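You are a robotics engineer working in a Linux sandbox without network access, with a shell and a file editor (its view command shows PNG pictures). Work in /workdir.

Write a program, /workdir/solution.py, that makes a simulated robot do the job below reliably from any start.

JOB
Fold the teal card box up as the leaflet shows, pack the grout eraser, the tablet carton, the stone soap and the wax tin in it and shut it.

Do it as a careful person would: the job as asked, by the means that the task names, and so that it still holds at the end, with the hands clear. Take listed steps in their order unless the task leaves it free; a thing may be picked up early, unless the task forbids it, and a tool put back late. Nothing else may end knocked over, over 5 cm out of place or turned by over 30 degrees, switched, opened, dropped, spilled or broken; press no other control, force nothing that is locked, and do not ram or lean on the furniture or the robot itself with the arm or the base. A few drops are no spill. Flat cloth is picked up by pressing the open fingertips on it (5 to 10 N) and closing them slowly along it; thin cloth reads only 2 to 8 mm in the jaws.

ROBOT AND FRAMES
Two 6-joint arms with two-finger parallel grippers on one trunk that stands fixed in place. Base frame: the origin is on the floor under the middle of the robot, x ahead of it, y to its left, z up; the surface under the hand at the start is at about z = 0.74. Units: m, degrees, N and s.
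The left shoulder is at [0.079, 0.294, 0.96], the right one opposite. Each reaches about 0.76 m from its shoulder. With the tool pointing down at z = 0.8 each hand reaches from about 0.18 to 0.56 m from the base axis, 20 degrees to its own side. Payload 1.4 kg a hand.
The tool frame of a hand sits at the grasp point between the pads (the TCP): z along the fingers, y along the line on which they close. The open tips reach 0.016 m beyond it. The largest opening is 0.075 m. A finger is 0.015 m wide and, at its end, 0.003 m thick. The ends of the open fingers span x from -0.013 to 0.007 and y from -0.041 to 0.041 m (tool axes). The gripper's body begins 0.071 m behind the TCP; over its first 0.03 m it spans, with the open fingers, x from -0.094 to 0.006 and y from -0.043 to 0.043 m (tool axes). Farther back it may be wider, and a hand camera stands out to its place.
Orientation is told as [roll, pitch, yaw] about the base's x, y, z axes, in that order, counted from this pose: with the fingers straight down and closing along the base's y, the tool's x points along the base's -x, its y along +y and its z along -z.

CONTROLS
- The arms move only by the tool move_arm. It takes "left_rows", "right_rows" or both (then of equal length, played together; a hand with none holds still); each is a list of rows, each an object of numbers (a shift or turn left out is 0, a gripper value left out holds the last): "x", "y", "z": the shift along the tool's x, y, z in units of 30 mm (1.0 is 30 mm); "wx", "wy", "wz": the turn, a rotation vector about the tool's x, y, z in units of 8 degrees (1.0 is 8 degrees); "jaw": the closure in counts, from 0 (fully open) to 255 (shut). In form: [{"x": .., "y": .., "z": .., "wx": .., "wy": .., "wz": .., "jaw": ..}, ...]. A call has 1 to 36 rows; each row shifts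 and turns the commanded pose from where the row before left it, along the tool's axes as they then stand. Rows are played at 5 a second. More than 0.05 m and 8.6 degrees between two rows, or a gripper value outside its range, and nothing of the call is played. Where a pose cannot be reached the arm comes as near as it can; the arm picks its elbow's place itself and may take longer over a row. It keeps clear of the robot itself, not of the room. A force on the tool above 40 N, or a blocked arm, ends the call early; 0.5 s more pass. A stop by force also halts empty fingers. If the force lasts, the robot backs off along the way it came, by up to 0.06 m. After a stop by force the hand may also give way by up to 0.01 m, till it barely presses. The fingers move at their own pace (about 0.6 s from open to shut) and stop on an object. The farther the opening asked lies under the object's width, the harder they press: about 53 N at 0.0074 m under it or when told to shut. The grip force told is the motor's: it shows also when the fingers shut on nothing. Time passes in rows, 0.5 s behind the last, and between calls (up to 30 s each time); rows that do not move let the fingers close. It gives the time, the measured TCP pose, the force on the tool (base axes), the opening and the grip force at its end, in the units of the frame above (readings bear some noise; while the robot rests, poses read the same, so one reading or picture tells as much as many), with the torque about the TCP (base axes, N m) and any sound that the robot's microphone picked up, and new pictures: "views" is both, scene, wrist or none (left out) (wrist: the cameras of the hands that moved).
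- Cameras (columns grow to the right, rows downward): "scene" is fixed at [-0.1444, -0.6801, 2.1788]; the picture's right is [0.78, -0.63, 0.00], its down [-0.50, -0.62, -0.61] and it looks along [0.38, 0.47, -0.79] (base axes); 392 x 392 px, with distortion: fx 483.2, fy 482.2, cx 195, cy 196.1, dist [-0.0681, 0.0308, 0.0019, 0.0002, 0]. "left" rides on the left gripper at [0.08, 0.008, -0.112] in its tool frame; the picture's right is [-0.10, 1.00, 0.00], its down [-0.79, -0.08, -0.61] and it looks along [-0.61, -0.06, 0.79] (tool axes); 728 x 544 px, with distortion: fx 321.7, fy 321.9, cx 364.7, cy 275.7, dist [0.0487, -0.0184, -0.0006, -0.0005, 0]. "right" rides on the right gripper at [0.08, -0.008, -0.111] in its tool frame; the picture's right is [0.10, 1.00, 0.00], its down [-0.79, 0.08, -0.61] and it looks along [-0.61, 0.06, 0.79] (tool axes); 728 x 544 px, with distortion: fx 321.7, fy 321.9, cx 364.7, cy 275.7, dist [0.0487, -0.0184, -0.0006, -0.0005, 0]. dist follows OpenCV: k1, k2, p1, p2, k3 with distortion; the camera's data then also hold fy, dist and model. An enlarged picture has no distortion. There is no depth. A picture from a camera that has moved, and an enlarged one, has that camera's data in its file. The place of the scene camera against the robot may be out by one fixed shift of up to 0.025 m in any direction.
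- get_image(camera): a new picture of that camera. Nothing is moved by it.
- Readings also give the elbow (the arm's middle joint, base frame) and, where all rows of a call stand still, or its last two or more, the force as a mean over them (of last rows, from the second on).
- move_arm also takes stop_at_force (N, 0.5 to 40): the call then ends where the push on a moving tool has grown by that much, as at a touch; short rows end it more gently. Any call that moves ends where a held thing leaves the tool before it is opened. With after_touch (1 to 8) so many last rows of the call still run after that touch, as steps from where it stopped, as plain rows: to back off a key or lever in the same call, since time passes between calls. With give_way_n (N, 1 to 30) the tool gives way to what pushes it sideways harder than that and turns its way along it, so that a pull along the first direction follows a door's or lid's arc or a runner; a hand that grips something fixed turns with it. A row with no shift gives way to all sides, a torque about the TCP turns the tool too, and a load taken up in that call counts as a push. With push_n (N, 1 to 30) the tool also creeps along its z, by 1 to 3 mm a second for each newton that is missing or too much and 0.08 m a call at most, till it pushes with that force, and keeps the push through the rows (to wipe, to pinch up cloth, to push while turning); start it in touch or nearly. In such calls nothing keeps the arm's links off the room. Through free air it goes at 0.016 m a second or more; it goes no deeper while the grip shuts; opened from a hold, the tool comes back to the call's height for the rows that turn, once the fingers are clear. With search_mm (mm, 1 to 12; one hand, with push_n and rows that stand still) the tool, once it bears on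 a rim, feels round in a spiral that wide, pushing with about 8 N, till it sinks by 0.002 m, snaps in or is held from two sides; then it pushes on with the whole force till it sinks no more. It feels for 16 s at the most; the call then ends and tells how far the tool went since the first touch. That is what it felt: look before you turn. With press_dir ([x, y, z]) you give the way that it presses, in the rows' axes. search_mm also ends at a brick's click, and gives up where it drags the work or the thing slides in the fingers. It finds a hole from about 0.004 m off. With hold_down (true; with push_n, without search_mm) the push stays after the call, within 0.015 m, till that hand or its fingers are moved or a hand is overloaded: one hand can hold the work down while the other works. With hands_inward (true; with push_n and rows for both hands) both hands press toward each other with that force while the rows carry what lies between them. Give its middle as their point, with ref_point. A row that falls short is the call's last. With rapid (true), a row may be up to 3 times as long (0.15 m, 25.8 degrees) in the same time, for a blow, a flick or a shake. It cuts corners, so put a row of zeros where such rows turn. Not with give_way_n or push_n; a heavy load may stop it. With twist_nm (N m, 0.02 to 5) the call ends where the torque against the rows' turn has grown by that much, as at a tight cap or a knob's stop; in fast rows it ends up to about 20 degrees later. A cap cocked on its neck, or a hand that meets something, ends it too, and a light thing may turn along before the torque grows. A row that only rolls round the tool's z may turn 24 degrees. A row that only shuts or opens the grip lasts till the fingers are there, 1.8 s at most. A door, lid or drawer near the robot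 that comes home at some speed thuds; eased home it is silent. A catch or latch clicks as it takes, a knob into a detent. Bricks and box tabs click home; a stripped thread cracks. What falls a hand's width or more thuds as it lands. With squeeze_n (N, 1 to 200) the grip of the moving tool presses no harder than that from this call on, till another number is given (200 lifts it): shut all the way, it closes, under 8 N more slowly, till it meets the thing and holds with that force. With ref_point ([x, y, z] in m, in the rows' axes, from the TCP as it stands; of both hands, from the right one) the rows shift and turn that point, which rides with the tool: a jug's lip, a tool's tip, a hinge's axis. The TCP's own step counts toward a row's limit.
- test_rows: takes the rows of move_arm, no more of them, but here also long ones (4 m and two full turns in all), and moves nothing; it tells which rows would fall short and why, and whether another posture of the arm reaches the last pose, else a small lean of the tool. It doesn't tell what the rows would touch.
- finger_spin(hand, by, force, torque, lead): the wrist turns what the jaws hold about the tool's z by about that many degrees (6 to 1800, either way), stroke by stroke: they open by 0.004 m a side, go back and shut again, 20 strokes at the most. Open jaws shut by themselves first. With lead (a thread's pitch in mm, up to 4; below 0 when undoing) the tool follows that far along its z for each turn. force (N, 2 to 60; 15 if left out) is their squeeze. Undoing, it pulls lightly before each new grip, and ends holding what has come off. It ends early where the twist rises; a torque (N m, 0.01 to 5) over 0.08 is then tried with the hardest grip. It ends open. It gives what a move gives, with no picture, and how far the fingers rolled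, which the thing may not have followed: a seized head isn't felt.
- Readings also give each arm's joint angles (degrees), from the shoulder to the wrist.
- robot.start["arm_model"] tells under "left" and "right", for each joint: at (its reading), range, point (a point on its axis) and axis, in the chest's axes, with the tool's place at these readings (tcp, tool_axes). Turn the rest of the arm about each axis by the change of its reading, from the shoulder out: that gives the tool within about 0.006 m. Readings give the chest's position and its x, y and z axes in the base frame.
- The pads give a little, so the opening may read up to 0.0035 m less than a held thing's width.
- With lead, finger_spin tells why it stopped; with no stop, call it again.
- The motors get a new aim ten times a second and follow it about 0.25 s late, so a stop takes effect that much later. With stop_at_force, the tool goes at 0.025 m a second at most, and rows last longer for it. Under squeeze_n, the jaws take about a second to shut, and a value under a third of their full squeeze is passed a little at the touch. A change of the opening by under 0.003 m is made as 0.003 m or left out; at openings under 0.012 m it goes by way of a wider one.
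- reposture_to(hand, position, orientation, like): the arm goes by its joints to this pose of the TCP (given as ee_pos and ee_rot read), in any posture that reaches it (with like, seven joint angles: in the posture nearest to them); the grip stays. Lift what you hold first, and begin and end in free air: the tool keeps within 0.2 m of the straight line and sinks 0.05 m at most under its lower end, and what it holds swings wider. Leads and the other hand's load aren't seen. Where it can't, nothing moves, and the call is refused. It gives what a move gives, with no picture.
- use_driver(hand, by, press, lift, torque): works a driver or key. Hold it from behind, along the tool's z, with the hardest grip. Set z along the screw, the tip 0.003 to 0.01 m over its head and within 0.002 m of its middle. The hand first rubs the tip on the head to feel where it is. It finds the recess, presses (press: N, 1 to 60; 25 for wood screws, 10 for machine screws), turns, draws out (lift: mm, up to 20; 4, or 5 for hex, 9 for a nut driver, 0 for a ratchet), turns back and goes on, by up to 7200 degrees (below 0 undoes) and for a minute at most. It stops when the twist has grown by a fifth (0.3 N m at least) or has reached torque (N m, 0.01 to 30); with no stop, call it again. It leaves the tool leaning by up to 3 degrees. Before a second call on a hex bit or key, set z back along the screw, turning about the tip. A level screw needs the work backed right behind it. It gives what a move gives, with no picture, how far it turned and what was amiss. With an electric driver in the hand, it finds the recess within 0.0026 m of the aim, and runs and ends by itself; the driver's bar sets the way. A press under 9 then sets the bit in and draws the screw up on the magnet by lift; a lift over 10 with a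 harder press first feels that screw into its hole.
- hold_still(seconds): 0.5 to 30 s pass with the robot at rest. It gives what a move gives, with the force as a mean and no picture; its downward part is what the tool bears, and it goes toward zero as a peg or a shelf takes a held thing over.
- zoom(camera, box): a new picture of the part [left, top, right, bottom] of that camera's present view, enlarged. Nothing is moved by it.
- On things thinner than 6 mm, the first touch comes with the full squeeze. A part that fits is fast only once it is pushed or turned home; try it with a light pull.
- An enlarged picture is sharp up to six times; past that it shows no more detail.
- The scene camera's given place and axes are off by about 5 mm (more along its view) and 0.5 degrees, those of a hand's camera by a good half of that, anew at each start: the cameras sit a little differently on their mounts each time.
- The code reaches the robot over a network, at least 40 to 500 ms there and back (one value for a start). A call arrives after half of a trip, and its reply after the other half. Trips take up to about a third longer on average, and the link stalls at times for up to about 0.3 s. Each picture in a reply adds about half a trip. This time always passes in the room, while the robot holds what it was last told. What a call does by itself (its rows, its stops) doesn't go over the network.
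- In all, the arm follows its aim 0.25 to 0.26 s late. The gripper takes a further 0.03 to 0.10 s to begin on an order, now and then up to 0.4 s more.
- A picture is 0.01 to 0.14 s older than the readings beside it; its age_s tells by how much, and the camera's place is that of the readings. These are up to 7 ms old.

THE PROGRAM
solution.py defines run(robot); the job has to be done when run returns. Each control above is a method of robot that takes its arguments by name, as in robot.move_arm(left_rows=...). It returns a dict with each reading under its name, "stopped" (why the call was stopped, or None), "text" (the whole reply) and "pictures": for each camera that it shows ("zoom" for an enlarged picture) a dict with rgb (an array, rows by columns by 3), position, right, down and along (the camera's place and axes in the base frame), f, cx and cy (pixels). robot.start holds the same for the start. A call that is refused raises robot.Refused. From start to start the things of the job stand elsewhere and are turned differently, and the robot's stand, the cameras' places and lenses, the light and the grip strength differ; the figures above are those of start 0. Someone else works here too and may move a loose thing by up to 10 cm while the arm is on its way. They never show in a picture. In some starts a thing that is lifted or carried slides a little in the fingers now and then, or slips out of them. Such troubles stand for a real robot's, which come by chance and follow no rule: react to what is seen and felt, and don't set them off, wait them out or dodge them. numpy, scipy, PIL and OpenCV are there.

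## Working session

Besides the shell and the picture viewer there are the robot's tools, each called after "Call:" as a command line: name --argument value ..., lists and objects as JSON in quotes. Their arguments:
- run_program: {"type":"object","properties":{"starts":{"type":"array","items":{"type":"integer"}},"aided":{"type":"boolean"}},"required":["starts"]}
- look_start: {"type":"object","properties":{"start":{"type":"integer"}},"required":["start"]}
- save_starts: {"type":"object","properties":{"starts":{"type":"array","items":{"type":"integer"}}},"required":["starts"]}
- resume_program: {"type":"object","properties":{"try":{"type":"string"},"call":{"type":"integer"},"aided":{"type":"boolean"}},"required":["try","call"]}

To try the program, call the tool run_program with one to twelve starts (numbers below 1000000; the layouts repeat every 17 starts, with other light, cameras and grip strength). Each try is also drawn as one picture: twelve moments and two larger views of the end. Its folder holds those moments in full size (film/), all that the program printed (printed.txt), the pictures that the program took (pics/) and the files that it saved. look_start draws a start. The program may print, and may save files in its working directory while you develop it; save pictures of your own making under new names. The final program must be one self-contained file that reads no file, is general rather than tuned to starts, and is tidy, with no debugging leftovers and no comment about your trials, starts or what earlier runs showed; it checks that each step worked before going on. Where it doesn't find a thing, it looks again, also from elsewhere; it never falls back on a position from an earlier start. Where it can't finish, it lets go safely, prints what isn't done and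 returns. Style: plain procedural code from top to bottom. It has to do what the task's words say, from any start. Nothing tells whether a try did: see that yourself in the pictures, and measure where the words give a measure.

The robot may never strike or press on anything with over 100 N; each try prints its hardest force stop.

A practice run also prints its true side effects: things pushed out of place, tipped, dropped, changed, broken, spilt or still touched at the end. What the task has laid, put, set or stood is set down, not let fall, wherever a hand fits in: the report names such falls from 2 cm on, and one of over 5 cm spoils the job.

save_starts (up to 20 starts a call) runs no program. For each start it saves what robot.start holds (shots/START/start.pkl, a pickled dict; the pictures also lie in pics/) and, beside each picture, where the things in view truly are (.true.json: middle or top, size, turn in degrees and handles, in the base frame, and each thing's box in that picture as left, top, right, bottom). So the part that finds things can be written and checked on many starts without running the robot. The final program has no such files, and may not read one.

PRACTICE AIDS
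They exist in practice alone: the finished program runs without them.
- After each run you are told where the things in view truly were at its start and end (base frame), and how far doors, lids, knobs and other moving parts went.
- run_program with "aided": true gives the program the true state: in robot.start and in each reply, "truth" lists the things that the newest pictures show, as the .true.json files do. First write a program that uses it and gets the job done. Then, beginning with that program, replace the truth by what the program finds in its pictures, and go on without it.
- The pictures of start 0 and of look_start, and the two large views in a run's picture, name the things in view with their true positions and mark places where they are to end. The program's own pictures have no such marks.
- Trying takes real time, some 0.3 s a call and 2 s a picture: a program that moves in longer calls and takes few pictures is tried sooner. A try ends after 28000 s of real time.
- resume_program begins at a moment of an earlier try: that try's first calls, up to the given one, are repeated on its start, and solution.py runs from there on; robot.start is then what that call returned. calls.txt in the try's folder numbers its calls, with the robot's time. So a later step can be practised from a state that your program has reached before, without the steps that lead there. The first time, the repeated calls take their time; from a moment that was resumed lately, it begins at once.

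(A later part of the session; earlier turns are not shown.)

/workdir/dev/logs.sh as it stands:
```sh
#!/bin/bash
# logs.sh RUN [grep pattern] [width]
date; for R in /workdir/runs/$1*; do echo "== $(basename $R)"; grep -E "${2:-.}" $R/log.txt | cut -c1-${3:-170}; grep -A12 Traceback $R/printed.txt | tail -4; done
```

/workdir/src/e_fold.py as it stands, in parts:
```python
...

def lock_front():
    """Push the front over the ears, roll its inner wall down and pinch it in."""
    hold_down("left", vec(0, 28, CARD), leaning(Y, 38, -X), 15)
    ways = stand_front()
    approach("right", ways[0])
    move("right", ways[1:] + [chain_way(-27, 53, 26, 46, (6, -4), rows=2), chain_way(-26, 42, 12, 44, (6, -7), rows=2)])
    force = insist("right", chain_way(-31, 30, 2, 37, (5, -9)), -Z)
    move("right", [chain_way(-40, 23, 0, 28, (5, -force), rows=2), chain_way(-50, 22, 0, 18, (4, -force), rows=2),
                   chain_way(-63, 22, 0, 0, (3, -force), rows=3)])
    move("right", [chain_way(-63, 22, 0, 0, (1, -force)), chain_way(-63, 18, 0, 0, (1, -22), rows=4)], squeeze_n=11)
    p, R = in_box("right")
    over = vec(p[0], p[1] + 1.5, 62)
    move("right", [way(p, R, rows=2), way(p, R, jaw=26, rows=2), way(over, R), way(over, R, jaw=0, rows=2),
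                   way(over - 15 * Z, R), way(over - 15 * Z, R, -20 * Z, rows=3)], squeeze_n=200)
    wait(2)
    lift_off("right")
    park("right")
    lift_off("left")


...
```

```bash
cd /workdir; dev/logs.sh 040 'SURVEY|PRINT|FAILED|CKPT|click|gauge' 175 | sed -E 's/ z-?0 t0//; s/\. / /g' | grep -v "side+:[0-9]* t\|^  SURVEY[^:]*$" | cut -c1-170 | head -230
```

```text
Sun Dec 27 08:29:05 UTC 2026
== 040_start0
gauge [ 0   0  -0.3] [-3.7 -1.3  0 ]
CKPT cal 32 t 35.4 real 80
  SURVEY [414 202.] -112 box 8,6,1 z1 t0 be+:-12 fe+:-11 t 89.0 n 47
  SURVEY [411 198.] -112 box 5,-1,0 side-:26 be+:-12? fe+:-11? t 106.3 n 56
  SURVEY [414 202.] -113 box -5,1,-1 z1 t0 be-:-12 fe-:-12 be+:-12? fe+:-11 t 139.2 n 62
CKPT raise_sides 62 t 139.2 real 340
  SURVEY [423 282.] 0 box -0,1,-0 z1 t0 be-:-12 fe-:-12 be+:-12? fe+:-11 t 151.8 n 68
  SURVEY [423 282.] 0 box 0,0,0 z1 t0 be-:-12 be+:-12? t 232.4 n 84
  SURVEY [402 279.] -10 box -1,-2,-0 z1 t0 be-:-12 be+:-12? t 243.4 n 90
  SURVEY [400 283.] -9 box -3,4,1 z1 t0 front:39 be-:-12 be+:-12? t 269.1 n 104
  SURVEY [372 143.] -8 box 3,2,1 z1 t0 front:38 be-:-12 be+:-12? t 280.4 n 110
PRINT Trouble with locking the front wall: stopped in row 6 (right hand): the held thing left the tool; the commanded pose is now the measured one
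   TEXT heard: click, click
  SURVEY [368 144.] -8 box 0,0,1 inner:98 be-:-12 be+:-12 top:81 t 353.0 n 150
CKPT close_front 150 t 353.0 real 875
  SURVEY [366 143.] -7 box -2,-1,1 top:83 t 432.6 n 166
  SURVEY [351 153.] -82 box -2,-3,-0 z1 t0 top:83 t 444.8 n 172
  SURVEY [350 148.] -83 box 5,-2,-1 back:3 lid:5? top:83 t 474.6 n 186
  SURVEY [350 144.] -84 box 4,-0,-1 back:7 lid:6? top:83 t 504.3 n 200
  SURVEY [347 138.] -84 box 6,-4,0 back:31 wing-:26? lid:3? top:83 t 534.0 n 214
CKPT close_back 214 t 534.0 real 1407
  SURVEY [344 146.] -85 box -8,-2,-1 back:32 wing-:94 top:83 t 573.4 n 220
  SURVEY [314 305.] -90 box -4,6,-0 back:32 wing-:94 top:83 t 584.9 n 226
  SURVEY [313 309.] -90 box -4,-1,-0 back:31 wing-:94 wing+:92 top:83 t 628.7 n 232
  SURVEY [349 145.] -12 box -1,4,-0 back:31 wing-:94 wing+:92? top:83 t 641.8 n 238
  SURVEY [347 139.] -12 box -1,-6,0 back:32 wing-:94 flap:60 wing+:92 top:83 t 662.6 n 244
CKPT shape_lid 244 t 662.6 real 1742
  SURVEY [355 117.] 0 box -4,1,-0 back:32 wing-:94 flap:60? wing+:92? top:83 t 680.4 n 254
  SURVEY [298 119.] 0 box -1,3,-0 back:32 wing-:94? flap:60? wing+:92 top:83 t 720.9 n 281
  SURVEY [333 129.] -1 box -6,13,-1 back:32 wing-:94? flap:60? wing+:92 top:83 t 758.5 n 306
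  SURVEY [336 131.] 0 box 3,2,1 back:32 wing-:94? flap:60? wing+:92? top:83 t 811.4 n 345
CKPT pack_all 345 t 811.4 real 2102
  SURVEY [334 124.] 0 box -2,-7,0 back:74 wing-:94 lid:56 flap:75 wing+:92 top:83 t 856.7 n 366
CKPT shut 367 t 862.4 real 2238
== 040_start10
gauge [0  0  0.7] [-12.3   1.9   0 ]
CKPT cal 32 t 36.2 real 83
  SURVEY [401 301.] -81 box 4,5,1 z1 t0 be+:-21 fe+:-21 t 111.0 n 56
  SURVEY [399 300.] -81 box 1,-2,-0 side-:19 be+:-21? fe+:-21? t 128.8 n 65
  SURVEY [403 304.] -81 box -3,5,-0 z1 t0 be-:-21 fe-:-20 be+:-21? fe+:-21 t 162.3 n 71
CKPT raise_sides 71 t 162.3 real 409
  SURVEY [412 252.] -20 box -2,2,1 z1 t0 be-:-21 fe-:-20 be+:-21? fe+:-21 t 173.2 n 77
  SURVEY [412 253.] -20 box -0,1,0 z1 t0 be-:-20 be+:-21? t 255.4 n 93
  SURVEY [410 257.] -19 box -3,3,1 z1 t0 front:40 be-:-20 be+:-21? t 280.9 n 107
  SURVEY [380 146.] -9 box 2,7,1 z1 t0 front:39 be-:-20 be+:-21? t 291.6 n 113
  SURVEY [380 145.] -9 box 0,-1,0 front:42 inner:36 be-:-20 be+:-21 top:51 t 321.5 n 127
  SURVEY [ 270 -441.] 18 box 9,-522,9 z181 t4 inner:123 be-:-20 be+:-19 top:54 t 351.4 n 141
PRINT Trouble with moving the box: out of reach
  SURVEY [ 277 -425.] 21 box -0,-0,-0 z159 t29 inner:140 be-:-20? lid:62 flap:4 be+:-19? top:10 t 353.9 n 142
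PRINT Trouble with moving the box: out of reach
  SURVEY [ 277 -425.] 21 box 0,0,-0 z163 t37 inner:154 be-:-20? lid:69 flap:10 be+:-19? top:-22 t 353.9 n 142
PRINT Trouble with moving the box: out of reach
  SURVEY [ 277 -425.] 21 box 0,0,-0 z163 t37 inner:154 be-:-20? lid:69 flap:10 be+:-19? top:-22 t 353.9 n 142
PRINT Trouble with moving the box: out of reach
  SURVEY [ 277 -425.] 21 box 0,0,-0 z163 t37 inner:154 be-:-20? lid:69 flap:10 be+:-19? top:-22 t 353.9 n 142
PRINT Trouble with moving the box: out of reach
  SURVEY [ 277 -425.] 21 box 0,0,-0 z163 t37 inner:154 be-:-20? lid:69 flap:10 be+:-19? top:-22 t 353.9 n 142
PRINT Trouble with moving the box: out of reach
  SURVEY [ 277 -425.] 21 box 0,0,-0 z163 t37 inner:154 be-:-20? lid:69 flap:10 be+:-19? top:-22 t 353.9 n 142
PRINT Trouble with moving the box: out of reach
  SURVEY [ 277 -425.] 21 box 0,0,-0 z163 t37 inner:154 be-:-20? lid:69 flap:10 be+:-19? top:-22 t 353.9 n 142
PRINT Trouble with moving the box: out of reach
  SURVEY [ 277 -425.] 21 box 0,0,-0 z163 t37 inner:154 be-:-20? lid:69 flap:10 be+:-19? top:-22 t 353.9 n 142
PRINT Trouble with moving the box: out of reach
  SURVEY [ 277 -425.] 21 box 0,0,-0 z163 t37 inner:154 be-:-20? lid:69 flap:10 be+:-19? top:-22 t 353.9 n 142
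PRINT Trouble with moving the box: out of reach
  SURVEY [ 277 -425.] 21 box 0,0,-0 z163 t37 inner:154 be-:-20? lid:69 flap:10 be+:-19? top:-22 t 353.9 n 142
PRINT Trouble with moving the box: out of reach
  SURVEY [ 277 -425.] 21 box 0,0,-0 z163 t37 inner:154 be-:-20? lid:69 flap:10 be+:-19? top:-22 t 353.9 n 142
PRINT Trouble with moving the box: out of reach
  SURVEY [ 277 -425.] 21 box 0,0,-0 z163 t37 inner:154 be-:-20? lid:69 flap:10 be+:-19? top:-22 t 353.9 n 142
PRINT Trouble with moving the box: out of reach
  SURVEY [ 277 -425.] 21 box 0,0,-0 z163 t37 inner:154 be-:-20? lid:69 flap:10 be+:-19? top:-22 t 353.9 n 142
PRINT Trouble with moving the box: out of reach
  SURVEY [ 277 -425.] 21 box 0,0,-0 z163 t37 inner:154 be-:-20? lid:69 flap:10 be+:-19? top:-22 t 353.9 n 142
PRINT Trouble with locking the front wall: moving the box
  SURVEY [ 277 -425.] 21 box 0,0,-0 z163 t37 inner:154 be-:-20? lid:69 flap:10 be+:-19? top:-22 t 353.9 n 142
FAILED locking the front wall
== 040_start14
gauge [0  0  0.2] [-3.2  4.2  0 ]
CKPT cal 32 t 39.7 real 79
  SURVEY [352 328.] -79 box 8,7,-0 z1 t0 be+:-14 fe+:-13 t 151.2 n 72
  SURVEY [352 321.] -78 box 7,-1,1 side-:28 be+:-13 fe+:-13 t 170.2 n 82
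  SURVEY [349 328.] -80 box -7,-1,-2 z1 t0 be-:-12 fe-:-11 be+:-13 fe+:-13? t 203.5 n 88
CKPT raise_sides 88 t 203.5 real 462
  SURVEY [401 251.] -10 box -3,5,0 z1 t0 be-:-12 fe-:-11 be+:-13 fe+:-13 t 214.9 n 94
  SURVEY [400 251.] -10 box -1,-0,0 z1 t0 be-:-11 be+:-13 t 296.3 n 110
  SURVEY [396 255.] -10 box -5,3,0 z1 t0 front:39 be-:-11 be+:-13 t 322.2 n 124
  SURVEY [369 139.] -9 box 0,3,0 z1 t0 front:39 be-:-11 be+:-13 t 332.8 n 130
PRINT Trouble with locking the front wall: stopped in row 4 (right hand): the force on the tool passed its limit at 40 N (the readings are from after the stop); the comma
  SURVEY [375 170.] -7 box 0,30,2 z3 t2 front:56 be-:-11 be+:-13 t 361.6 n 149
  SURVEY [369 138.] -9 box 0,2,0 z1 t0 front:50 be-:-11 be+:-13 t 372.0 n 155
PRINT Trouble with locking the front wall: stopped in row 6 (right hand): the force on the tool passed its limit at 40 N (the readings are from after the stop); the comma
  SURVEY [374 177.] -7 box -1,39,2 front:55 be-:-11 be+:-13 t 401.5 n 173
  SURVEY [368 136.] -10 box -0,0,-1 z1 t0 front:52 be-:-11 be+:-13 t 411.9 n 179
PRINT Trouble with locking the front wall: stopped in row 1 (right hand): the arm was blocked; the commanded pose is now the measured one
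  SURVEY [373 162.] -9 box 0,26,1 front:53 inner:3 be-:-11 be+:-13 top:49 t 443.4 n 199
FAILED locking the front wall
== 040_start15
gauge [ 0   0  -0.4] [-3  -0.5  0 ]
CKPT cal 32 t 39.0 real 86
  SURVEY [389 335.] -84 box 2,4,0 z1 t0 be+:-11 fe+:-11 t 144.6 n 74
PRINT Trouble with raising a side: stopped in row 9 (left hand): the force on the tool passed its limit at 40 N (the readings are from after the stop); the commanded pose
  SURVEY [390 327.] -83 box 8,0,1 z1 t0 side-:28 be+:-11 fe+:-11 t 168.2 n 87
  SURVEY [392 321.] -83 box 6,1,-0 z1 t0 be-:-6 fe-:-6 be+:-11? fe+:-11 t 206.2 n 95
CKPT raise_sides 95 t 206.2 real 484
  SURVEY [405 277.] -10 box 3,-2,-0 z1 t0 be-:-6 fe-:-6 side-:84 be+:-11? fe+:-11? t 223.1 n 103
  SURVEY [405 278.] -10 box -0,1,0 z1 t0 be-:-6 be+:-11? t 310.5 n 121
  SURVEY [409 280.] -9 box 4,3,1 z1 t0 front:40 be-:-6 be+:-11? t 341.8 n 137
  SURVEY [372 142.] -8 box 3,3,1 z1 t0 front:39 be-:-6 side-:83 be+:-11? t 359.7 n 145
  SURVEY [372 141.] -8 box 0,-1,0 front:49 inner:62 be-:-6 be+:-12 top:37 t 393.2 n 161
PRINT Trouble with locking the front wall: stopped in row 4 (right hand): the held thing left the tool; the commanded pose is now the measured one
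  SURVEY [ 299 -390.] -1 box 4,-12,-1 z35 t10 back:2 front:79 inner:79 be-:-6 be+:-12 top:44 t 420.4 n 177
PRINT Trouble with moving the box: out of reach
  SURVEY [ 299 -390.] -1 box 0,0,-0 z195 t20 front:72 inner:78 be-:-6 be+:-12? top:41 t 422.4 n 179
PRINT Trouble with moving the box: out of reach
  SURVEY [ 299 -390.] -1 box 0,0,-0 z194 t21 back:-2 front:71 inner:78 be-:-6 be+:-12? top:41 t 424.2 n 181
PRINT Trouble with moving the box: out of reach
  SURVEY [ 299 -390.] -1 box 0,0,-0 z193 t21 back:-2 front:70 inner:78 be-:-6 be+:-12? top:41 t 426.1 n 183
PRINT Trouble with moving the box: out of reach
  SURVEY [ 299 -390.] -1 box 0,0,-0 z193 t21 back:-2 front:70 inner:78 be-:-6 be+:-12? top:41 t 427.9 n 185
PRINT Trouble with moving the box: out of reach
  SURVEY [ 299 -390.] -1 box 0,0,-0 z193 t21 back:-2 front:70 inner:78 be-:-6 be+:-12? top:41 t 429.8 n 187
PRINT Trouble with moving the box: out of reach
  SURVEY [ 299 -390.] -1 box 0,0,-0 z193 t22 back:-2 front:70 inner:78 be-:-6 be+:-12? top:41 t 431.6 n 189
PRINT Trouble with moving the box: out of reach
  SURVEY [ 299 -390.] -1 box 0,0,-0 z193 t22 back:-2 front:70 inner:78 be-:-6 be+:-12? top:41 t 433.6 n 191
PRINT Trouble with moving the box: out of reach
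  SURVEY [ 299 -390.] -1 box 0,0,-0 z192 t22 back:-2 front:70 inner:78 be-:-6 be+:-12? top:41 t 435.5 n 193
PRINT Trouble with moving the box: out of reach
  SURVEY [ 299 -391.] -1 box 0,0,-0 z192 t22 back:-2 front:69 inner:78 be-:-6 be+:-12? top:41 t 437.4 n 195
PRINT Trouble with moving the box: out of reach
  SURVEY [ 299 -391.] -1 box 0,-0,-0 z192 t23 back:-2 front:69 inner:78 be-:-6 be+:-12? top:41 t 439.3 n 197
PRINT Trouble with moving the box: out of reach
  SURVEY [ 299 -391.] -1 box 0,-0,-0 z191 t23 back:-2 front:69 inner:78 be-:-6 be+:-12? top:41 t 441.1 n 199
PRINT Trouble with moving the box: out of reach
  SURVEY [ 299 -391.] -1 box 0,-0,-0 z191 t23 back:-2 front:68 inner:78 be-:-6 be+:-12? top:41 t 443.0 n 201
PRINT Trouble with moving the box: out of reach
  SURVEY [ 298 -392.] -1 box 0,-0,-0 z190 t24 back:-2 front:68 inner:78 be-:-6 be+:-12? top:41 t 444.9 n 203
PRINT Trouble with moving the box: out of reach
  SURVEY [ 298 -398.] -1 box -0,-0,-0 z189 t25 back:-2 front:67 inner:78 be-:-6 be+:-12? top:41 t 446.8 n 205
PRINT Trouble with locking the front wall: moving the box
  SURVEY [ 298 -398.] -1 box 0,-0,-0 z177 t37 front:54 inner:79 be-:-6 be+:-12? top:41 t 449.3 n 207
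FAILED locking the front wall
== 040_start2
gauge [ 0   0  -0.3] [-5.3 -3.3  0 ]
CKPT cal 32 t 37.0 real 88
PRINT Trouble with raising a side: stopped in row 3 (left hand): the force on the tool passed its limit at 40 N (the readings are from after the stop); the commanded pose
  SURVEY [370 248.] -93 box 2,1,1 z1 t0 be+:-21 fe+:-21 t 140.9 n 79
  SURVEY [369 250.] -93 box -2,-1,0 z1 t0 side-:9 be+:-21? fe+:-21? t 157.7 n 87
  SURVEY [365 234.] -91 box 16,-3,2 z1 t0 side-:28 be+:-21? fe+:-21? t 177.3 n 98
  SURVEY [368 241.] -92 box -7,3,-1 z1 t0 be-:-21 fe-:-21 be+:-21? fe+:-20 t 210.3 n 104
CKPT raise_sides 104 t 210.3 real 506
  SURVEY [403 258.] -19 box -3,4,1 z1 t0 be-:-21 fe-:-21 be+:-21? fe+:-20 t 221.5 n 110
PRINT Trouble with the front ears: stopped in row 10 (right hand): the arm was blocked (hand on something outside); the commanded pose is now the measured one
  SURVEY [403 258.] -19 box -0,0,-0 z1 t0 be-:-21 fe-:-21 be+:-21? fe+:-20 t 237.3 n 120
PRINT Trouble with the front ears: stopped in row 10 (right hand): the arm was blocked; the commanded pose is now the measured one
  SURVEY [403 259.] -19 box -0,1,-0 z1 t0 be-:-21 fe-:-21 be+:-21? fe+:-20 t 252.6 n 130
PRINT Trouble with the front ears: stopped in row 10 (right hand): the arm was blocked; the commanded pose is now the measured one
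  SURVEY [404 261.] -19 box 0,2,-0 z1 t0 be-:-21 fe-:-21 be+:-21? fe+:-20 t 267.8 n 140
FAILED the front ears
== 040_start4
gauge [ 0   0  -0.1] [ 0.3 -0.3  0 ]
CKPT cal 32 t 39.2 real 81
PRINT Trouble with raising a side: stopped in row 3 (left hand): the force on the tool passed its limit at 40 N (the readings are from after the stop); the commanded pose
  SURVEY [383 321.] -113 box 9,-1,2 z1 t0 be+:-12 fe+:-12 t 117.2 n 64
  SURVEY [369 315.] -86 box 1,4,-0 z1 t0 be+:-12 fe+:-12 t 127.7 n 70
  SURVEY [367 316.] -86 box -1,-2,-0 side-:6 be+:-12? fe+:-12? t 147.9 n 81
PRINT Trouble with raising a side: stopped in row 9 (left hand): the force on the tool passed its limit at 40 N (the readings are from after the stop); the commanded pose
  SURVEY [369 303.] -85 box 13,1,1 z1 t0 side-:28 be+:-12 fe+:-12 t 171.3 n 95
  SURVEY [371 296.] -85 box 7,1,0 z1 t0 be-:-8 fe-:-8 be+:-12? fe+:-12 t 206.4 n 101
CKPT raise_sides 101 t 206.4 real 451
  SURVEY [401 280.] -9 box 1,-0,1 z1 t0 be-:-8 fe-:-8 side-:85 be+:-12? fe+:-12 t 219.7 n 107
  SURVEY [401 280.] -9 box -0,0,-0 z1 t0 be-:-8 be+:-12? t 304.7 n 123
  SURVEY [402 289.] -8 box -0,9,1 front:38 be-:-8 be+:-12? t 333.3 n 137
  SURVEY [369 142.] -8 box 4,2,1 z1 t0 front:38 be-:-8 side-:83 be+:-12? t 346.6 n 143
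   TEXT heard: click, click
  SURVEY [369 141.] -8 box 0,-1,0 inner:98 be-:-8 be+:-12 top:81 t 378.3 n 157
CKPT close_front 157 t 378.3 real 902
  SURVEY [368 140.] -7 box -1,-1,1 z1 t0 inner:97 top:82 t 463.2 n 173
  SURVEY [354 145.] -82 box 6,4,-0 z1 t0 inner:97 top:82 t 477.2 n 179
  SURVEY [357 140.] -82 box 5,2,0 back:8 inner:97 lid:6? top:82 t 507.6 n 193
  SURVEY [354 135.] -81 box 5,-4,1 back:35 inner:97 wing-:28? lid:4? top:82 t 538.1 n 207
CKPT close_back 207 t 538.1 real 1378
  SURVEY [308 294.] -89 box 6,3,1 back:33 inner:97 wing-:28 top:82 t 552.3 n 213
  SURVEY [299 286.] -88 box 8,-9,1 back:32 inner:97? wing-:91 top:82 t 592.4 n 219
  SURVEY [288 315.] -71 box -29,-10,17 z34 t30 back:30 inner:97 wing-:91? top:82 t 632.4 n 225
  SURVEY [291 318.] -69 box -2,4,2 z34 t30 back:30 inner:98 wing-:91? top:82 t 672.3 n 231
  SURVEY [291 319.] -69 box -1,0,-0 z34 t30 back:30 inner:98 wing-:91? top:82 t 712.4 n 237
FAILED a lid wing
== 040_start5
gauge [ 0   0  -0.5] [-5.2 -1.2  0 ]
CKPT cal 32 t 45.8 real 97
  SURVEY [371 352.] -74 box 8,4,0 z1 t0 be+:-13 fe+:-13 t 214.5 n 102
  SURVEY [370 351.] -73 box 1,-1,1 z1 t0 be+:-13? fe+:-13? t 240.0 n 115
  SURVEY [368 351.] -73 box -1,-2,0 z1 t0 be+:-13? fe+:-13? t 262.4 n 125
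  SURVEY [368 352.] -73 box -1,0,0 side-:8 be+:-13? fe+:-13? t 288.3 n 138
  SURVEY [371 334.] -71 box 18,-2,2 z1 t0 side-:26 be+:-13? fe+:-13? t 313.8 n 151
  SURVEY [370 343.] -73 box -9,2,-2 z1 t0 be-:-12 fe-:-12 be+:-13? fe+:-13 t 352.0 n 159
CKPT raise_sides 159 t 352.0 real 774
  SURVEY [400 254.] -10 box -5,2,-1 z1 t0 be-:-12 fe-:-11 be+:-13? fe+:-13 t 368.4 n 167
  SURVEY [399 254.] -10 box -1,-0,-0 z1 t0 be-:-12 be+:-13? t 456.2 n 185
  SURVEY [396 260.] -10 box -4,5,-0 z1 t0 front:40 be-:-12 lid:4? be+:-13? t 489.3 n 201
  SURVEY [371 142.] -9 box 0,1,-1 z1 t0 front:40 be-:-12 be+:-13? t 506.0 n 209
PRINT Trouble with locking the front wall: stopped in row 6 (right hand): the force on the tool passed its limit at 40 N (the readings are from after the stop); the comma
  SURVEY [376 182.] -7 box -1,40,2 z1 t0 front:51 be-:-12 be+:-13 t 542.0 n 229
  SURVEY [371 141.] -9 box 0,0,-1 z1 t0 front:50 be-:-12 be+:-13? t 556.6 n 237
   TEXT heard: click, click
  SURVEY [371 142.] -9 box -0,1,-0 be-:-12 be+:-13 top:84 t 594.6 n 253
CKPT close_front 253 t 594.6 real 1505
PRINT Trouble with raising the back wall: out of reach
  SURVEY [353 148.] -83 box 4,0,-1 lid:5? t 751.5 n 305
PRINT Trouble with raising the back wall: out of reach
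  SURVEY [353 148.] -83 box 0,-0,-0 lid:5? t 767.0 n 315
FAILED raising the back wall
== 040_start9
gauge [ 0   0  -0.3] [-7.6  1.7  0 ]
CKPT cal 32 t 40.1 real 84
FAILED raising a side
```

```bash
cd /workdir; for s in 0 4 10 14 15 5; do echo "== $s"; grep -E " (lock_front|insist|hold_down l)|click|stopped in" runs/040_start$s/log.txt | awk '/hold_down l/{f=1} f' | sed -E 's/ z-?[01] t0//; s/ be[+-]:-?[0-9]+\??//g; s/lock_front/L/; s/\(the readings.*//; s/; the commanded.*//' | cut -c1-170 | head -24; done
```

```text
== 0
112 hold_down l [0 28 3] e[-2 1 -3] r[0 0 0] F[2 -1 13] w0 g40 | box 0,0,-0 front:38 | 
114 L r [10 -26 42] e[-4 5 19] r[1 1 0] F[-3 -8 13] w44 g1 | box 0,0,-0 fe-:101 fe+:101 top:5 | 
115 insist r [10 -31 30] e[-4 4 22] r[1 0 0] F[-3 -6 14] w37 g1 | box 0,0,-0 fe-:102 fe+:102 top:4 | 
116 insist r [10 -31 30] e[-4 3 20] r[0 0 0] F[4 -1 25] w37 g0 | box 0,0,-0 fe-:101 fe+:101 top:3 | 
117 insist r [10 -31 30] e[-4 3 19] r[0 0 0] F[-1 -5 27] w37 g1 | box 0,0,-0 fe-:99 fe+:99 top:3 | 
   TEXT stopped in row 6 (right hand): the held thing left the tool
118 L r [10 -63 22] e[-1 -3 -3] r[-2 -1 1] F[0 -1 2] w2 g53 | box 0,0,-0 side+:85 | 
PRINT Trouble with locking the front wall: stopped in row 6 (right hand): the held thing left the tool
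136 hold_down l [0 28 3] e[-3 5 -3] r[2 0 -1] F[1 1 14] w0 g40 | box 0,0,0 front:51 side+:85 | 
138 L r [10 -26 42] e[0 3 6] r[1 0 0] F[-3 -8 8] w43 g0 | box 0,0,0 inner:18 fe-:109 fe+:108 top:70 | 
139 insist r [10 -31 30] e[0 3 12] r[1 1 0] F[-3 -10 12] w37 g2 | box 0,0,0 inner:36 fe-:108 fe+:107 top:64 | 
140 insist r [10 -31 30] e[0 3 10] r[1 0 0] F[2 -4 16] w37 g1 | box 0,0,0 inner:37 fe-:108 fe+:107 top:64 | 
141 insist r [10 -31 30] e[-2 1 -29] r[-1 0 0] F[4 0 13] w37 g0 | box 0,0,0 inner:49 | 
142 L r [10 -63 22] e[-1 1 -21] r[0 1 1] F[4 7 11] w8 g42 | box 0,0,1 inner:110 top:70 | 
143 L r [10 -63 18] e[0 -1 -19] r[0 0 0] F[2 3 20] w9 g13 | box 0,0,1 inner:108 top:72 | 
   TEXT heard: click, click
144 L r [10 -63 47] e[2 -3 -3] r[0 0 0] F[-1 -2 22] w0 g36 | box 0,0,0 inner:98 top:81 | 
357 insist r [0 -48 67] e[-2 11 4] r[1 -1 1] F[-3 -6 -1] w0 g0 | box -1,1,0 back:91 wing-:94? lid:67 flap:137 wing+:92? top:83 | 
== 4
145 hold_down l [0 28 3] e[-2 -3 -2] r[-1 -1 0] F[0 -1 11] w0 g46 | box 0,-1,0 front:38 side-:83 | 
147 L r [10 -26 42] e[-5 2 3] r[0 1 0] F[-2 -8 6] w43 g0 | box -0,-0,0 inner:42 fe-:98 side-:84 fe+:106 top:54 | 
148 insist r [10 -31 30] e[-5 1 -1] r[0 1 0] F[-3 -6 8] w37 g1 | box -0,-0,0 inner:65 top:60 | 
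149 L r [10 -63 22] e[-4 0 -6] r[-1 0 0] F[2 2 7] w8 g60 | box -0,-0,0 inner:111 top:69 | 
150 L r [10 -63 18] e[-3 -2 -16] r[-1 0 0] F[0 0 19] w9 g13 | box -0,-0,0 inner:107 top:73 | 
   TEXT heard: click, click
151 L r [7 -64 47] e[-1 1 -3] r[0 0 0] F[-2 -1 21] w0 g41 | box -0,-0,0 inner:98 top:81 | 
== 10
115 hold_down l [0 28 3] e[-2 3 -1] r[1 0 0] F[2 -1 12] w0 g37 | box 0,-1,0 front:39 | 
117 L r [10 -26 42] e[-4 2 3] r[1 1 0] F[-2 -7 6] w43 g0 | box 0,-1,0 inner:18 fe-:99 fe+:99 top:83 | 
118 insist r [10 -31 30] e[-3 2 1] r[1 0 0] F[-4 -8 8] w37 g1 | box 0,-1,0 inner:24 top:98 | 
119 L r [10 -63 22] e[-2 5 5] r[1 0 0] F[1 1 9] w17 g43 | box 0,-1,1 inner:69 | 
120 L r [10 -63 18] e[-3 2 4] r[1 0 0] F[0 -1 26] w17 g12 | box 0,-1,1 inner:66 | 
121 L r [7 -59 47] e[1 4 2] r[1 0 0] F[2 2 23] w0 g37 | box 0,0,0 front:42 inner:53 top:72 | 
129 hold_down l [0 28 3] e[-1 1 -1] r[0 0 0] F[0 -1 10] w0 g38 | box -0,0,1 front:42 inner:36 top:51 | 
131 L r [10 -26 42] e[-4 3 -9] r[0 0 0] F[-2 -5 4] w44 g1 | box -0,0,1 inner:46 top:74 | 
132 insist r [10 -31 30] e[-4 2 -17] r[0 0 0] F[-2 -6 2] w37 g2 | box -0,0,1 inner:55 | 
133 L r [10 -63 22] e[-3 2 -14] r[0 0 0] F[4 4 5] w8 g31 | box -0,1,1 inner:112 top:68 | 
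134 L r [10 -63 18] e[-3 0 -15] r[0 0 0] F[2 4 20] w8 g31 | box -0,1,1 inner:112 top:68 | 
135 L r [7 -62 47] e[-2 -1 -14] r[-1 0 0] F[3 2 19] w8 g50 | box -1,-0,0 inner:109 top:71 | 
== 14
132 hold_down l [0 28 3] e[-4 2 -1] r[0 0 0] F[1 -1 10] w0 g44 | box -0,0,0 front:39 | 
134 L r [10 -26 42] e[-2 4 10] r[1 0 0] F[-2 -8 9] w44 g0 | box -0,0,0 | 
135 insist r [10 -31 30] e[-2 2 13] r[1 0 0] F[-3 -8 11] w37 g1 | box -0,0,0 | 
136 insist r [10 -31 30] e[-2 2 12] r[0 0 0] F[1 -2 19] w37 g1 | box -0,0,0 | 
137 insist r [10 -31 30] e[-2 2 11] r[0 0 0] F[0 -5 23] w37 g0 | box -0,0,0 | 
138 insist r [10 -31 30] e[-2 1 11] r[0 0 0] F[1 -3 25] w37 g0 | box -0,0,0 | 
   TEXT stopped in row 4 (right hand): the force on the tool passed its limit at 40 N 
139 L r [10 -63 22] e[-3 -5 -6] r[-4 0 0] F[2 3 1] w18 g1 | box -1,5,0 front:78 inner:4 top:4 | 
PRINT Trouble with locking the front wall: stopped in row 4 (right hand): the force on the tool passed its limit at 40 N 
157 hold_down l [0 28 3] e[-3 5 -1] r[2 0 0] F[1 -2 13] w0 g44 | box -0,0,0 front:50 | 
159 L r [10 -26 42] e[-3 5 17] r[2 1 0] F[-3 -9 13] w43 g1 | box -0,0,0 fe-:112 fe+:112 top:6 | 
160 insist r [10 -31 30] e[-3 5 20] r[1 1 0] F[-1 -6 15] w37 g2 | box -0,0,0 fe-:110 fe+:110 top:5 | 
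161 insist r [10 -31 30] e[-3 4 19] r[1 0 0] F[1 -3 24] w37 g2 | box -0,0,0 fe-:108 fe+:108 top:5 | 
162 insist r [10 -31 30] e[-4 3 18] r[0 0 0] F[-1 -5 28] w37 g1 | box -0,0,0 fe-:106 fe+:106 top:4 | 
   TEXT stopped in row 6 (right hand): the force on the tool passed its limit at 40 N 
163 L r [10 -63 22] e[-3 -3 19] r[-2 0 0] F[0 1 1] w2 g58 | box -1,-0,0 top:2 | 
PRINT Trouble with locking the front wall: stopped in row 6 (right hand): the force on the tool passed its limit at 40 N 
181 hold_down l [0 28 3] e[-2 4 -1] r[1 0 0] F[0 -3 13] w0 g44 | box 0,-1,0 front:51 | 
183 L r [10 -26 42] e[-1 5 11] r[1 0 0] F[-2 -9 11] w44 g3 | box 0,-1,1 inner:13 fe-:119 side-:85 fe+:122 side+:85 top:65 | 
184 insist r [10 -31 30] e[-1 4 16] r[1 0 0] F[-1 -9 14] w36 g0 | box 0,-1,1 inner:14 fe-:120 side-:85 fe+:126 side+:85 top:71 | 
185 insist r [10 -31 30] e[0 4 15] r[1 1 0] F[3 -4 20] w37 g0 | box 0,-1,1 inner:15 fe-:120 fe+:124 side+:85 top:72 | 
186 insist r [10 -31 30] e[-1 3 13] r[1 1 0] F[-1 -7 25] w37 g0 | box 0,-1,1 inner:16 fe-:120 fe+:124 top:72 | 
187 L r [10 -63 22] e[-1 7 18] r[2 -1 0] F[1 -2 26] w0 g43 | box 1,-1,1 fe-:122 fe+:123 | 
188 L r [10 -63 18] e[-2 4 16] r[1 1 0] F[0 -2 30] w0 g42 | box 1,-1,1 inner:-2 fe-:122 fe+:123 | 
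== 15
147 hold_down l [0 28 3] e[1 -1 0] r[-1 0 0] F[2 0 12] w0 g0 | box 0,-1,0 front:39 side-:83 | 
149 L r [10 -26 42] e[-3 3 4] r[0 0 0] F[-2 -8 7] w46 g1 | box -0,0,0 inner:50 fe-:98 side-:84 fe+:105 top:51 | 
150 insist r [10 -31 30] e[-3 1 -1] r[0 0 0] F[-2 -7 5] w37 g1 | box -0,0,0 inner:66 top:63 | 
151 L r [10 -63 22] e[-3 0 -6] r[0 0 0] F[0 -1 5] w8 g52 | box -0,0,0 inner:113 top:67 | 
152 L r [10 -63 18] e[-3 -3 -14] r[-1 0 0] F[-1 -3 23] w9 g11 | box -0,0,0 inner:112 top:69 | 
153 L r [7 -64 47] e[0 -2 0] r[-1 0 0] F[-2 -3 21] w0 g40 | box -0,0,0 front:49 inner:79 top:45 | 
163 hold_down l [0 28 3] e[0 0 0] r[-1 -1 0] F[0 -1 12] w0 g0 | box -1,-0,0 front:49 inner:62 top:37 | 
165 L r [10 -26 42] e[-1 2 -9] r[0 0 0] F[-3 -6 2] w43 g1 | box -1,1,0 inner:76 top:47 | 
166 insist r [10 -31 30] e[-3 0 -17] r[-1 0 0] F[-3 -8 5] w36 g2 | box -1,1,0 top:51 | 
   TEXT stopped in row 4 (right hand): the held thing left the tool
167 L r [10 -63 22] e[-3 2 -14] r[-2 0 0] F[-1 0 -1] w20 g3 | box -1,-2,0 inner:109 top:56 | 
PRINT Trouble with locking the front wall: stopped in row 4 (right hand): the held thing left the tool
   TEXT stopped in row 1 (right hand): the held thing left the tool
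== 5
211 hold_down l [0 28 3] e[-4 1 -2] r[1 0 0] F[-1 -2 10] w0 g46 | box 0,-1,-0 front:39 | 
213 L r [10 -26 42] e[-4 6 19] r[1 0 0] F[-2 -9 12] w43 g1 | box -0,1,-0 fe-:103 fe+:103 top:5 | 
214 insist r [10 -31 30] e[-4 6 23] r[1 0 0] F[0 -5 15] w38 g1 | box -0,1,-0 fe-:104 fe+:104 top:4 | 
215 insist r [10 -31 30] e[-4 4 21] r[1 0 0] F[1 -3 26] w37 g1 | box -0,1,-0 fe-:101 fe+:101 top:3 | 
216 insist r [10 -31 30] e[-5 3 19] r[0 0 0] F[1 -1 26] w37 g1 | box -0,1,-0 fe-:99 fe+:99 top:2 | 
   TEXT stopped in row 6 (right hand): the force on the tool passed its limit at 40 N 
217 L r [10 -63 22] e[-4 -3 25] r[-1 0 1] F[0 0 0] w2 g60 | box -0,1,-0 top:4 | 
PRINT Trouble with locking the front wall: stopped in row 6 (right hand): the force on the tool passed its limit at 40 N 
239 hold_down l [0 28 3] e[-3 6 -3] r[2 0 0] F[0 -1 12] w0 g46 | box 0,0,-0 front:50 | 
241 L r [10 -26 42] e[-3 4 0] r[1 0 0] F[-3 -10 8] w43 g2 | box 0,0,-0 inner:25 fe-:100 fe+:100 top:75 | 
242 insist r [10 -31 30] e[-3 3 -9] r[0 0 0] F[-3 -8 7] w37 g2 | box 0,0,-0 inner:32 top:99 | 
243 L r [10 -63 22] e[-3 2 -7] r[0 0 0] F[-1 -3 6] w8 g60 | box -0,1,-0 inner:111 top:69 | 
   TEXT heard: click, click
244 L r [10 -63 18] e[-1 0 -19] r[-1 -1 0] F[0 1 20] w9 g12 | box -0,1,-0 top:85 | 
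245 L r [9 -62 47] e[-1 -1 -2] r[-1 0 0] F[-1 -3 22] w0 g46 | box -0,1,-0 top:84 | 
```

```bash
cd /workdir; F='s/ z-?[01] t0//; s/ be[+-]:-[0-9]+\??//g; s/\(the readings.*//; s/; the commanded.*//; s/ top:8[0-9]//; s/ inner:9[0-9]//'; echo == 9; tail -22 runs/040_start9/log.txt | sed -E "$F" | cut -c1-150 | grep -E "SURVEY|FAIL|pry l \[[0-9]+ 0 3\]"; echo == 2; grep -B2 -E "stopped in" runs/040_start2/log.txt | grep -v PRINT| sed -E "$F" | cut -c1-170 | head -12;  grep -A1 -E "TEXT stopped in" runs/040_start{2,4,15}/log.txt | grep -v "TEXT\|^--" | sed -E "$F" | cut -c1-170; echo == raise_back; for s in 0 4 5; do grep -E "raise_back|carry r|take r|out of reach" runs/040_start$s/log.txt | sed -E "$F" | cut -c1-200 | head -18; echo; done
```

```text
== 9
40 pry l [62 0 3] e[-7 -4 -11] r[0 1 0] F[-1 0 19] w42 g0 | box 3,1,0 side+:8 | 
  SURVEY [436. 146.] -102 box 2,-1,0 side+:8 t 64.0 n 45
52 pry l [67 0 3] e[1 -4 -8] r[0 0 0] F[2 1 22] w48 g3 | box 0,0,0 side+:62 | 
  SURVEY [440. 154.] -103 box -9,2,-1 side+:28 t 85.7 n 57
  SURVEY [440. 154.] -103 box 0,-0,-0 side+:28 t 122.0 n 65
  SURVEY [440. 154.] -103 box 0,-0,-0 side+:28 t 158.1 n 73
  SURVEY [440. 154.] -103 box 0,-0,-0 side+:28 t 194.3 n 81
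  SURVEY [440. 154.] -103 box 0,-0,-0 side+:28 t 230.3 n 89
FAILED raising a side
== 2
  SURVEY [368. 242.] -93 box 2,0,0 side+:8 t 76.6 n 51
53 pry l [99 0 7] e[-1 -2 -1] r[0 0 0] F[0 0 2] w75 g0 | box -0,0,0 side+:8 | 
   TEXT stopped in row 3 (left hand): the force on the tool passed its limit at 40 N 
56 pry l [99 0 1] e[-1 -4 0] r[0 0 0] F[0 1 2] w75 g0 | box -0,0,0 side+:8 | 
--
108 let_go l [-86 0 80] e[0 -1 1] r[0 0 0] F[-1 -1 -1] w36 g0 | box -3,4,1 fe-:-21 fe+:-20 | 
  SURVEY [403. 258.] -19 box -3,4,1 fe-:-21 fe+:-20 t 221.5 n 110
   TEXT stopped in row 10 (right hand): the arm was blocked (hand on something outside)
113 hold_down r [0 -148 3] e[-1 4 5] r[1 0 0] F[0 0 0] w0 g42 | box -0,0,-0 fe-:-21 fe+:-20 | 
--
117 back_off r [-1 -172 101] e[-1 -1 -7] r[-2 0 0] F[0 0 -1] w0 g42 | box -0,0,-0 fe-:-21 fe+:-20 | 
  SURVEY [403. 258.] -19 box -0,0,-0 fe-:-21 fe+:-20 t 237.3 n 120
runs/040_start2/log.txt-56 pry l [99 0 1] e[-1 -4 0] r[0 0 0] F[0 1 2] w75 g0 | box -0,0,0 side+:8 | 
runs/040_start2/log.txt-113 hold_down r [0 -148 3] e[-1 4 5] r[1 0 0] F[0 0 0] w0 g42 | box -0,0,-0 fe-:-21 fe+:-20 | 
runs/040_start2/log.txt-123 hold_down r [0 -148 3] e[1 4 5] r[1 -1 0] F[1 0 1] w0 g42 | box -0,1,-0 fe-:-21 fe+:-20 | 
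runs/040_start2/log.txt-133 hold_down r [0 -148 3] e[-1 4 5] r[1 -1 0] F[0 1 1] w0 g42 | box 0,2,-0 fe-:-21 fe+:-20 | 
runs/040_start4/log.txt-41 pry l [99 0 1] e[0 1 0] r[0 0 0] F[0 0 2] w75 g0 | box 0,-0,0  | 
runs/040_start4/log.txt-89 pry l [-67 0 3] e[-4 -3 -3] r[-1 1 0] F[-1 -2 1] w41 g0 | box 10,1,1 side-:28 fe+:-12? | 
runs/040_start15/log.txt-79 pry l [-61 0 3] e[-4 0 -4] r[0 1 0] F[-1 -2 1] w41 g0 | box 7,0,1 side-:28 fe+:-11? | 
runs/040_start15/log.txt-167 lock_front r [10 -63 22] e[-3 2 -14] r[-2 0 0] F[-1 0 -1] w20 g3 | box -1,-2,0 inner:109 top:56 | 
runs/040_start15/log.txt-168 back_off l [0 26 6] e[0 1 -1] r[0 0 0] F[0 0 1] w0 g0 | box -1,-1,0 inner:111 top:57 | 
== raise_back
174 take r [87 0 15] e[1 0 -5] r[0 0 0] F[-1 0 1] w2 g53 | box 1,-0,0 | 
175 carry r [87 -6 31] e[1 -1 -5] r[-1 0 0] F[-2 3 -1] w2 g53 | box 4,-3,0 z16 t13 | 
177 raise_back l [-86 135 21] e[-4 -1 -2] r[0 1 0] F[-1 3 -2] w0 g40 | box 4,-3,0 z16 t13 | 
178 carry r [87 0 15] e[5 -5 -7] r[-1 -1 -1] F[3 -5 12] w2 g53 | box 5,-2,-1 z5 t3 back:13 wing-:5 lid:5 | 
179 raise_back l [-84 69 69] e[2 -33 -13] r[-8 1 0] F[-2 2 0] w0 g41 | box 5,-1,-1 z2 t1 back:3 wing-:5? lid:5? | 
181 raise_back l [-132 122 43] e[-2 1 -3] r[1 1 -1] F[2 -3 1] w0 g40 | box 5,-2,-1 z2 t1 back:3 lid:5? | 
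188 take r [86 0 15] e[2 -2 -4] r[0 0 0] F[0 -1 1] w2 g53 | box 1,1,-0 back:3 | 
189 carry r [86 -6 31] e[1 -1 -5] r[-1 0 0] F[-2 2 -1] w2 g53 | box 3,-0,-0 z16 t13 back:3 | 
191 raise_back l [-86 135 21] e[-2 -2 -4] r[0 1 0] F[-1 2 -1] w0 g40 | box 3,-0,-0 z16 t13 back:3 | 
192 carry r [86 0 15] e[4 -6 -7] r[-1 -1 -1] F[4 -6 14] w2 g52 | box 4,-0,-1 z1 t1 back:21 wing-:6 lid:6 | 
193 raise_back l [-84 69 69] e[2 -34 -14] r[-8 1 0] F[0 2 -1] w0 g40 | box 4,-0,-1 back:7 wing-:6? lid:6? | 
195 raise_back l [-132 122 43] e[-4 1 -3] r[1 1 -1] F[2 -3 2] w0 g40 | box 4,-0,-1 back:7 lid:6? | 
202 take r [86 0 15] e[2 -4 -6] r[0 0 0] F[2 -1 1] w2 g53 | box 1,-0,0 back:7 lid:-2? | 
203 carry r [86 -6 31] e[2 -3 -5] r[-1 0 0] F[-3 3 -1] w2 g52 | box 4,-1,0 z17 t13 back:7 lid:-2? | 
205 raise_back l [-86 135 21] e[-3 -2 -4] r[0 1 0] F[-2 2 -1] w0 g40 | box 4,-1,0 z17 t13 back:7 lid:-2 | 
206 carry r [86 0 15] e[4 -9 -8] r[-2 -1 -1] F[5 -6 14] w2 g53 | box 4,-3,-1 back:26 wing-:4 lid:3 | 
207 raise_back l [-84 69 69] e[-9 -10 -11] r[-2 3 1] F[-3 5 1] w0 g40 | box 7,-5,0 back:75 wing-:50 lid:3? | 
209 raise_back l [-132 122 43] e[-5 -1 -3] r[1 2 0] F[1 -2 1] w0 g40 | box 7,-4,0 back:31 wing-:26 lid:3? | 

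181 take r [87 0 15] e[0 -4 -3] r[0 0 0] F[-1 1 2] w2 g60 | box -1,-1,0 | 
182 carry r [87 -6 31] e[1 -3 -2] r[-1 0 0] F[-2 2 -1] w2 g60 | box 3,-1,0 z16 t13 | 
184 raise_back l [-86 135 21] e[1 -1 0] r[0 -1 1] F[-3 3 -2] w0 g46 | box 3,1,-1 z17 t14 | 
185 carry r [87 0 15] e[4 -5 -6] r[-1 -1 -1] F[4 -6 13] w2 g60 | box 4,2,-1 z5 t3 back:17 wing-:6 lid:6 | 
186 raise_back l [-84 69 69] e[7 -33 -9] r[-8 -2 0] F[-2 3 -1] w0 g46 | box 5,3,-1 z3 t2 back:8 wing-:6? lid:6? | 
188 raise_back l [-132 122 43] e[4 -1 2] r[1 -1 0] F[3 -3 1] w0 g46 | box 4,2,-1 z3 t2 back:8 lid:6? | 
195 take r [86 0 15] e[2 0 -5] r[0 0 0] F[2 -1 1] w2 g60 | box 1,-1,0 back:8 lid:6? | 
196 carry r [86 -6 31] e[2 0 -4] r[-1 0 0] F[-2 3 -2] w2 g60 | box 4,-3,0 z16 t14 back:8 lid:6? | 
198 raise_back l [-86 135 21] e[4 -1 0] r[0 -1 0] F[-2 2 -2] w0 g47 | box 4,-3,0 z16 t13 back:8 lid:-2 | 
199 carry r [86 0 15] e[5 -7 -7] r[-2 -1 -1] F[5 -6 14] w2 g60 | box 4,-5,-1 z1 t1 back:30 wing-:4 lid:4 | 
200 raise_back l [-84 69 69] e[-4 -8 -6] r[-2 0 1] F[-4 4 1] w0 g46 | box 8,-7,2 back:75 wing-:54 lid:4? | 
202 raise_back l [-132 122 43] e[1 1 -3] r[1 0 0] F[2 -3 1] w0 g46 | box 7,-5,1 back:35 wing-:28 lid:4? | 

   TEXT right hand out of reach, approached as far as the arm can: row 7 (row 7: the arm would meet the other arm; short by 0.009 m and 0.0 degrees)
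PRINT Trouble with raising the back wall: out of reach
291 take r [87 0 15] e[2 3 -5] r[0 -1 0] F[0 -1 1] w2 g60 | box 1,-0,-0  | 
292 carry r [87 -6 31] e[1 3 -5] r[0 0 0] F[-3 2 -1] w2 g60 | box 3,-1,-1 z16 t14  | 
294 raise_back l [-86 135 21] e[-2 0 0] r[0 1 0] F[-2 2 -2] w0 g46 | box 3,-1,-1 z16 t14  | 
295 carry r [87 0 15] e[4 -1 -8] r[-1 -1 -1] F[3 -4 14] w2 g60 | box 4,0,-2 z4 t2 back:14 wing-:6 lid:5 | 
296 raise_back l [-84 69 69] e[4 -32 -9] r[-8 1 1] F[-1 1 -1] w0 g46 | box 4,0,-2 wing-:6? lid:5? | 
298 raise_back l [-132 122 43] e[0 2 2] r[0 1 0] F[2 -3 0] w0 g46 | box 4,0,-2 lid:5? | 
   TEXT right hand out of reach, approached as far as the arm can: row 7 (row 7: the arm would meet the other arm; short by 0.015 m and 0.0 degrees)
PRINT Trouble with raising the back wall: out of reach
```

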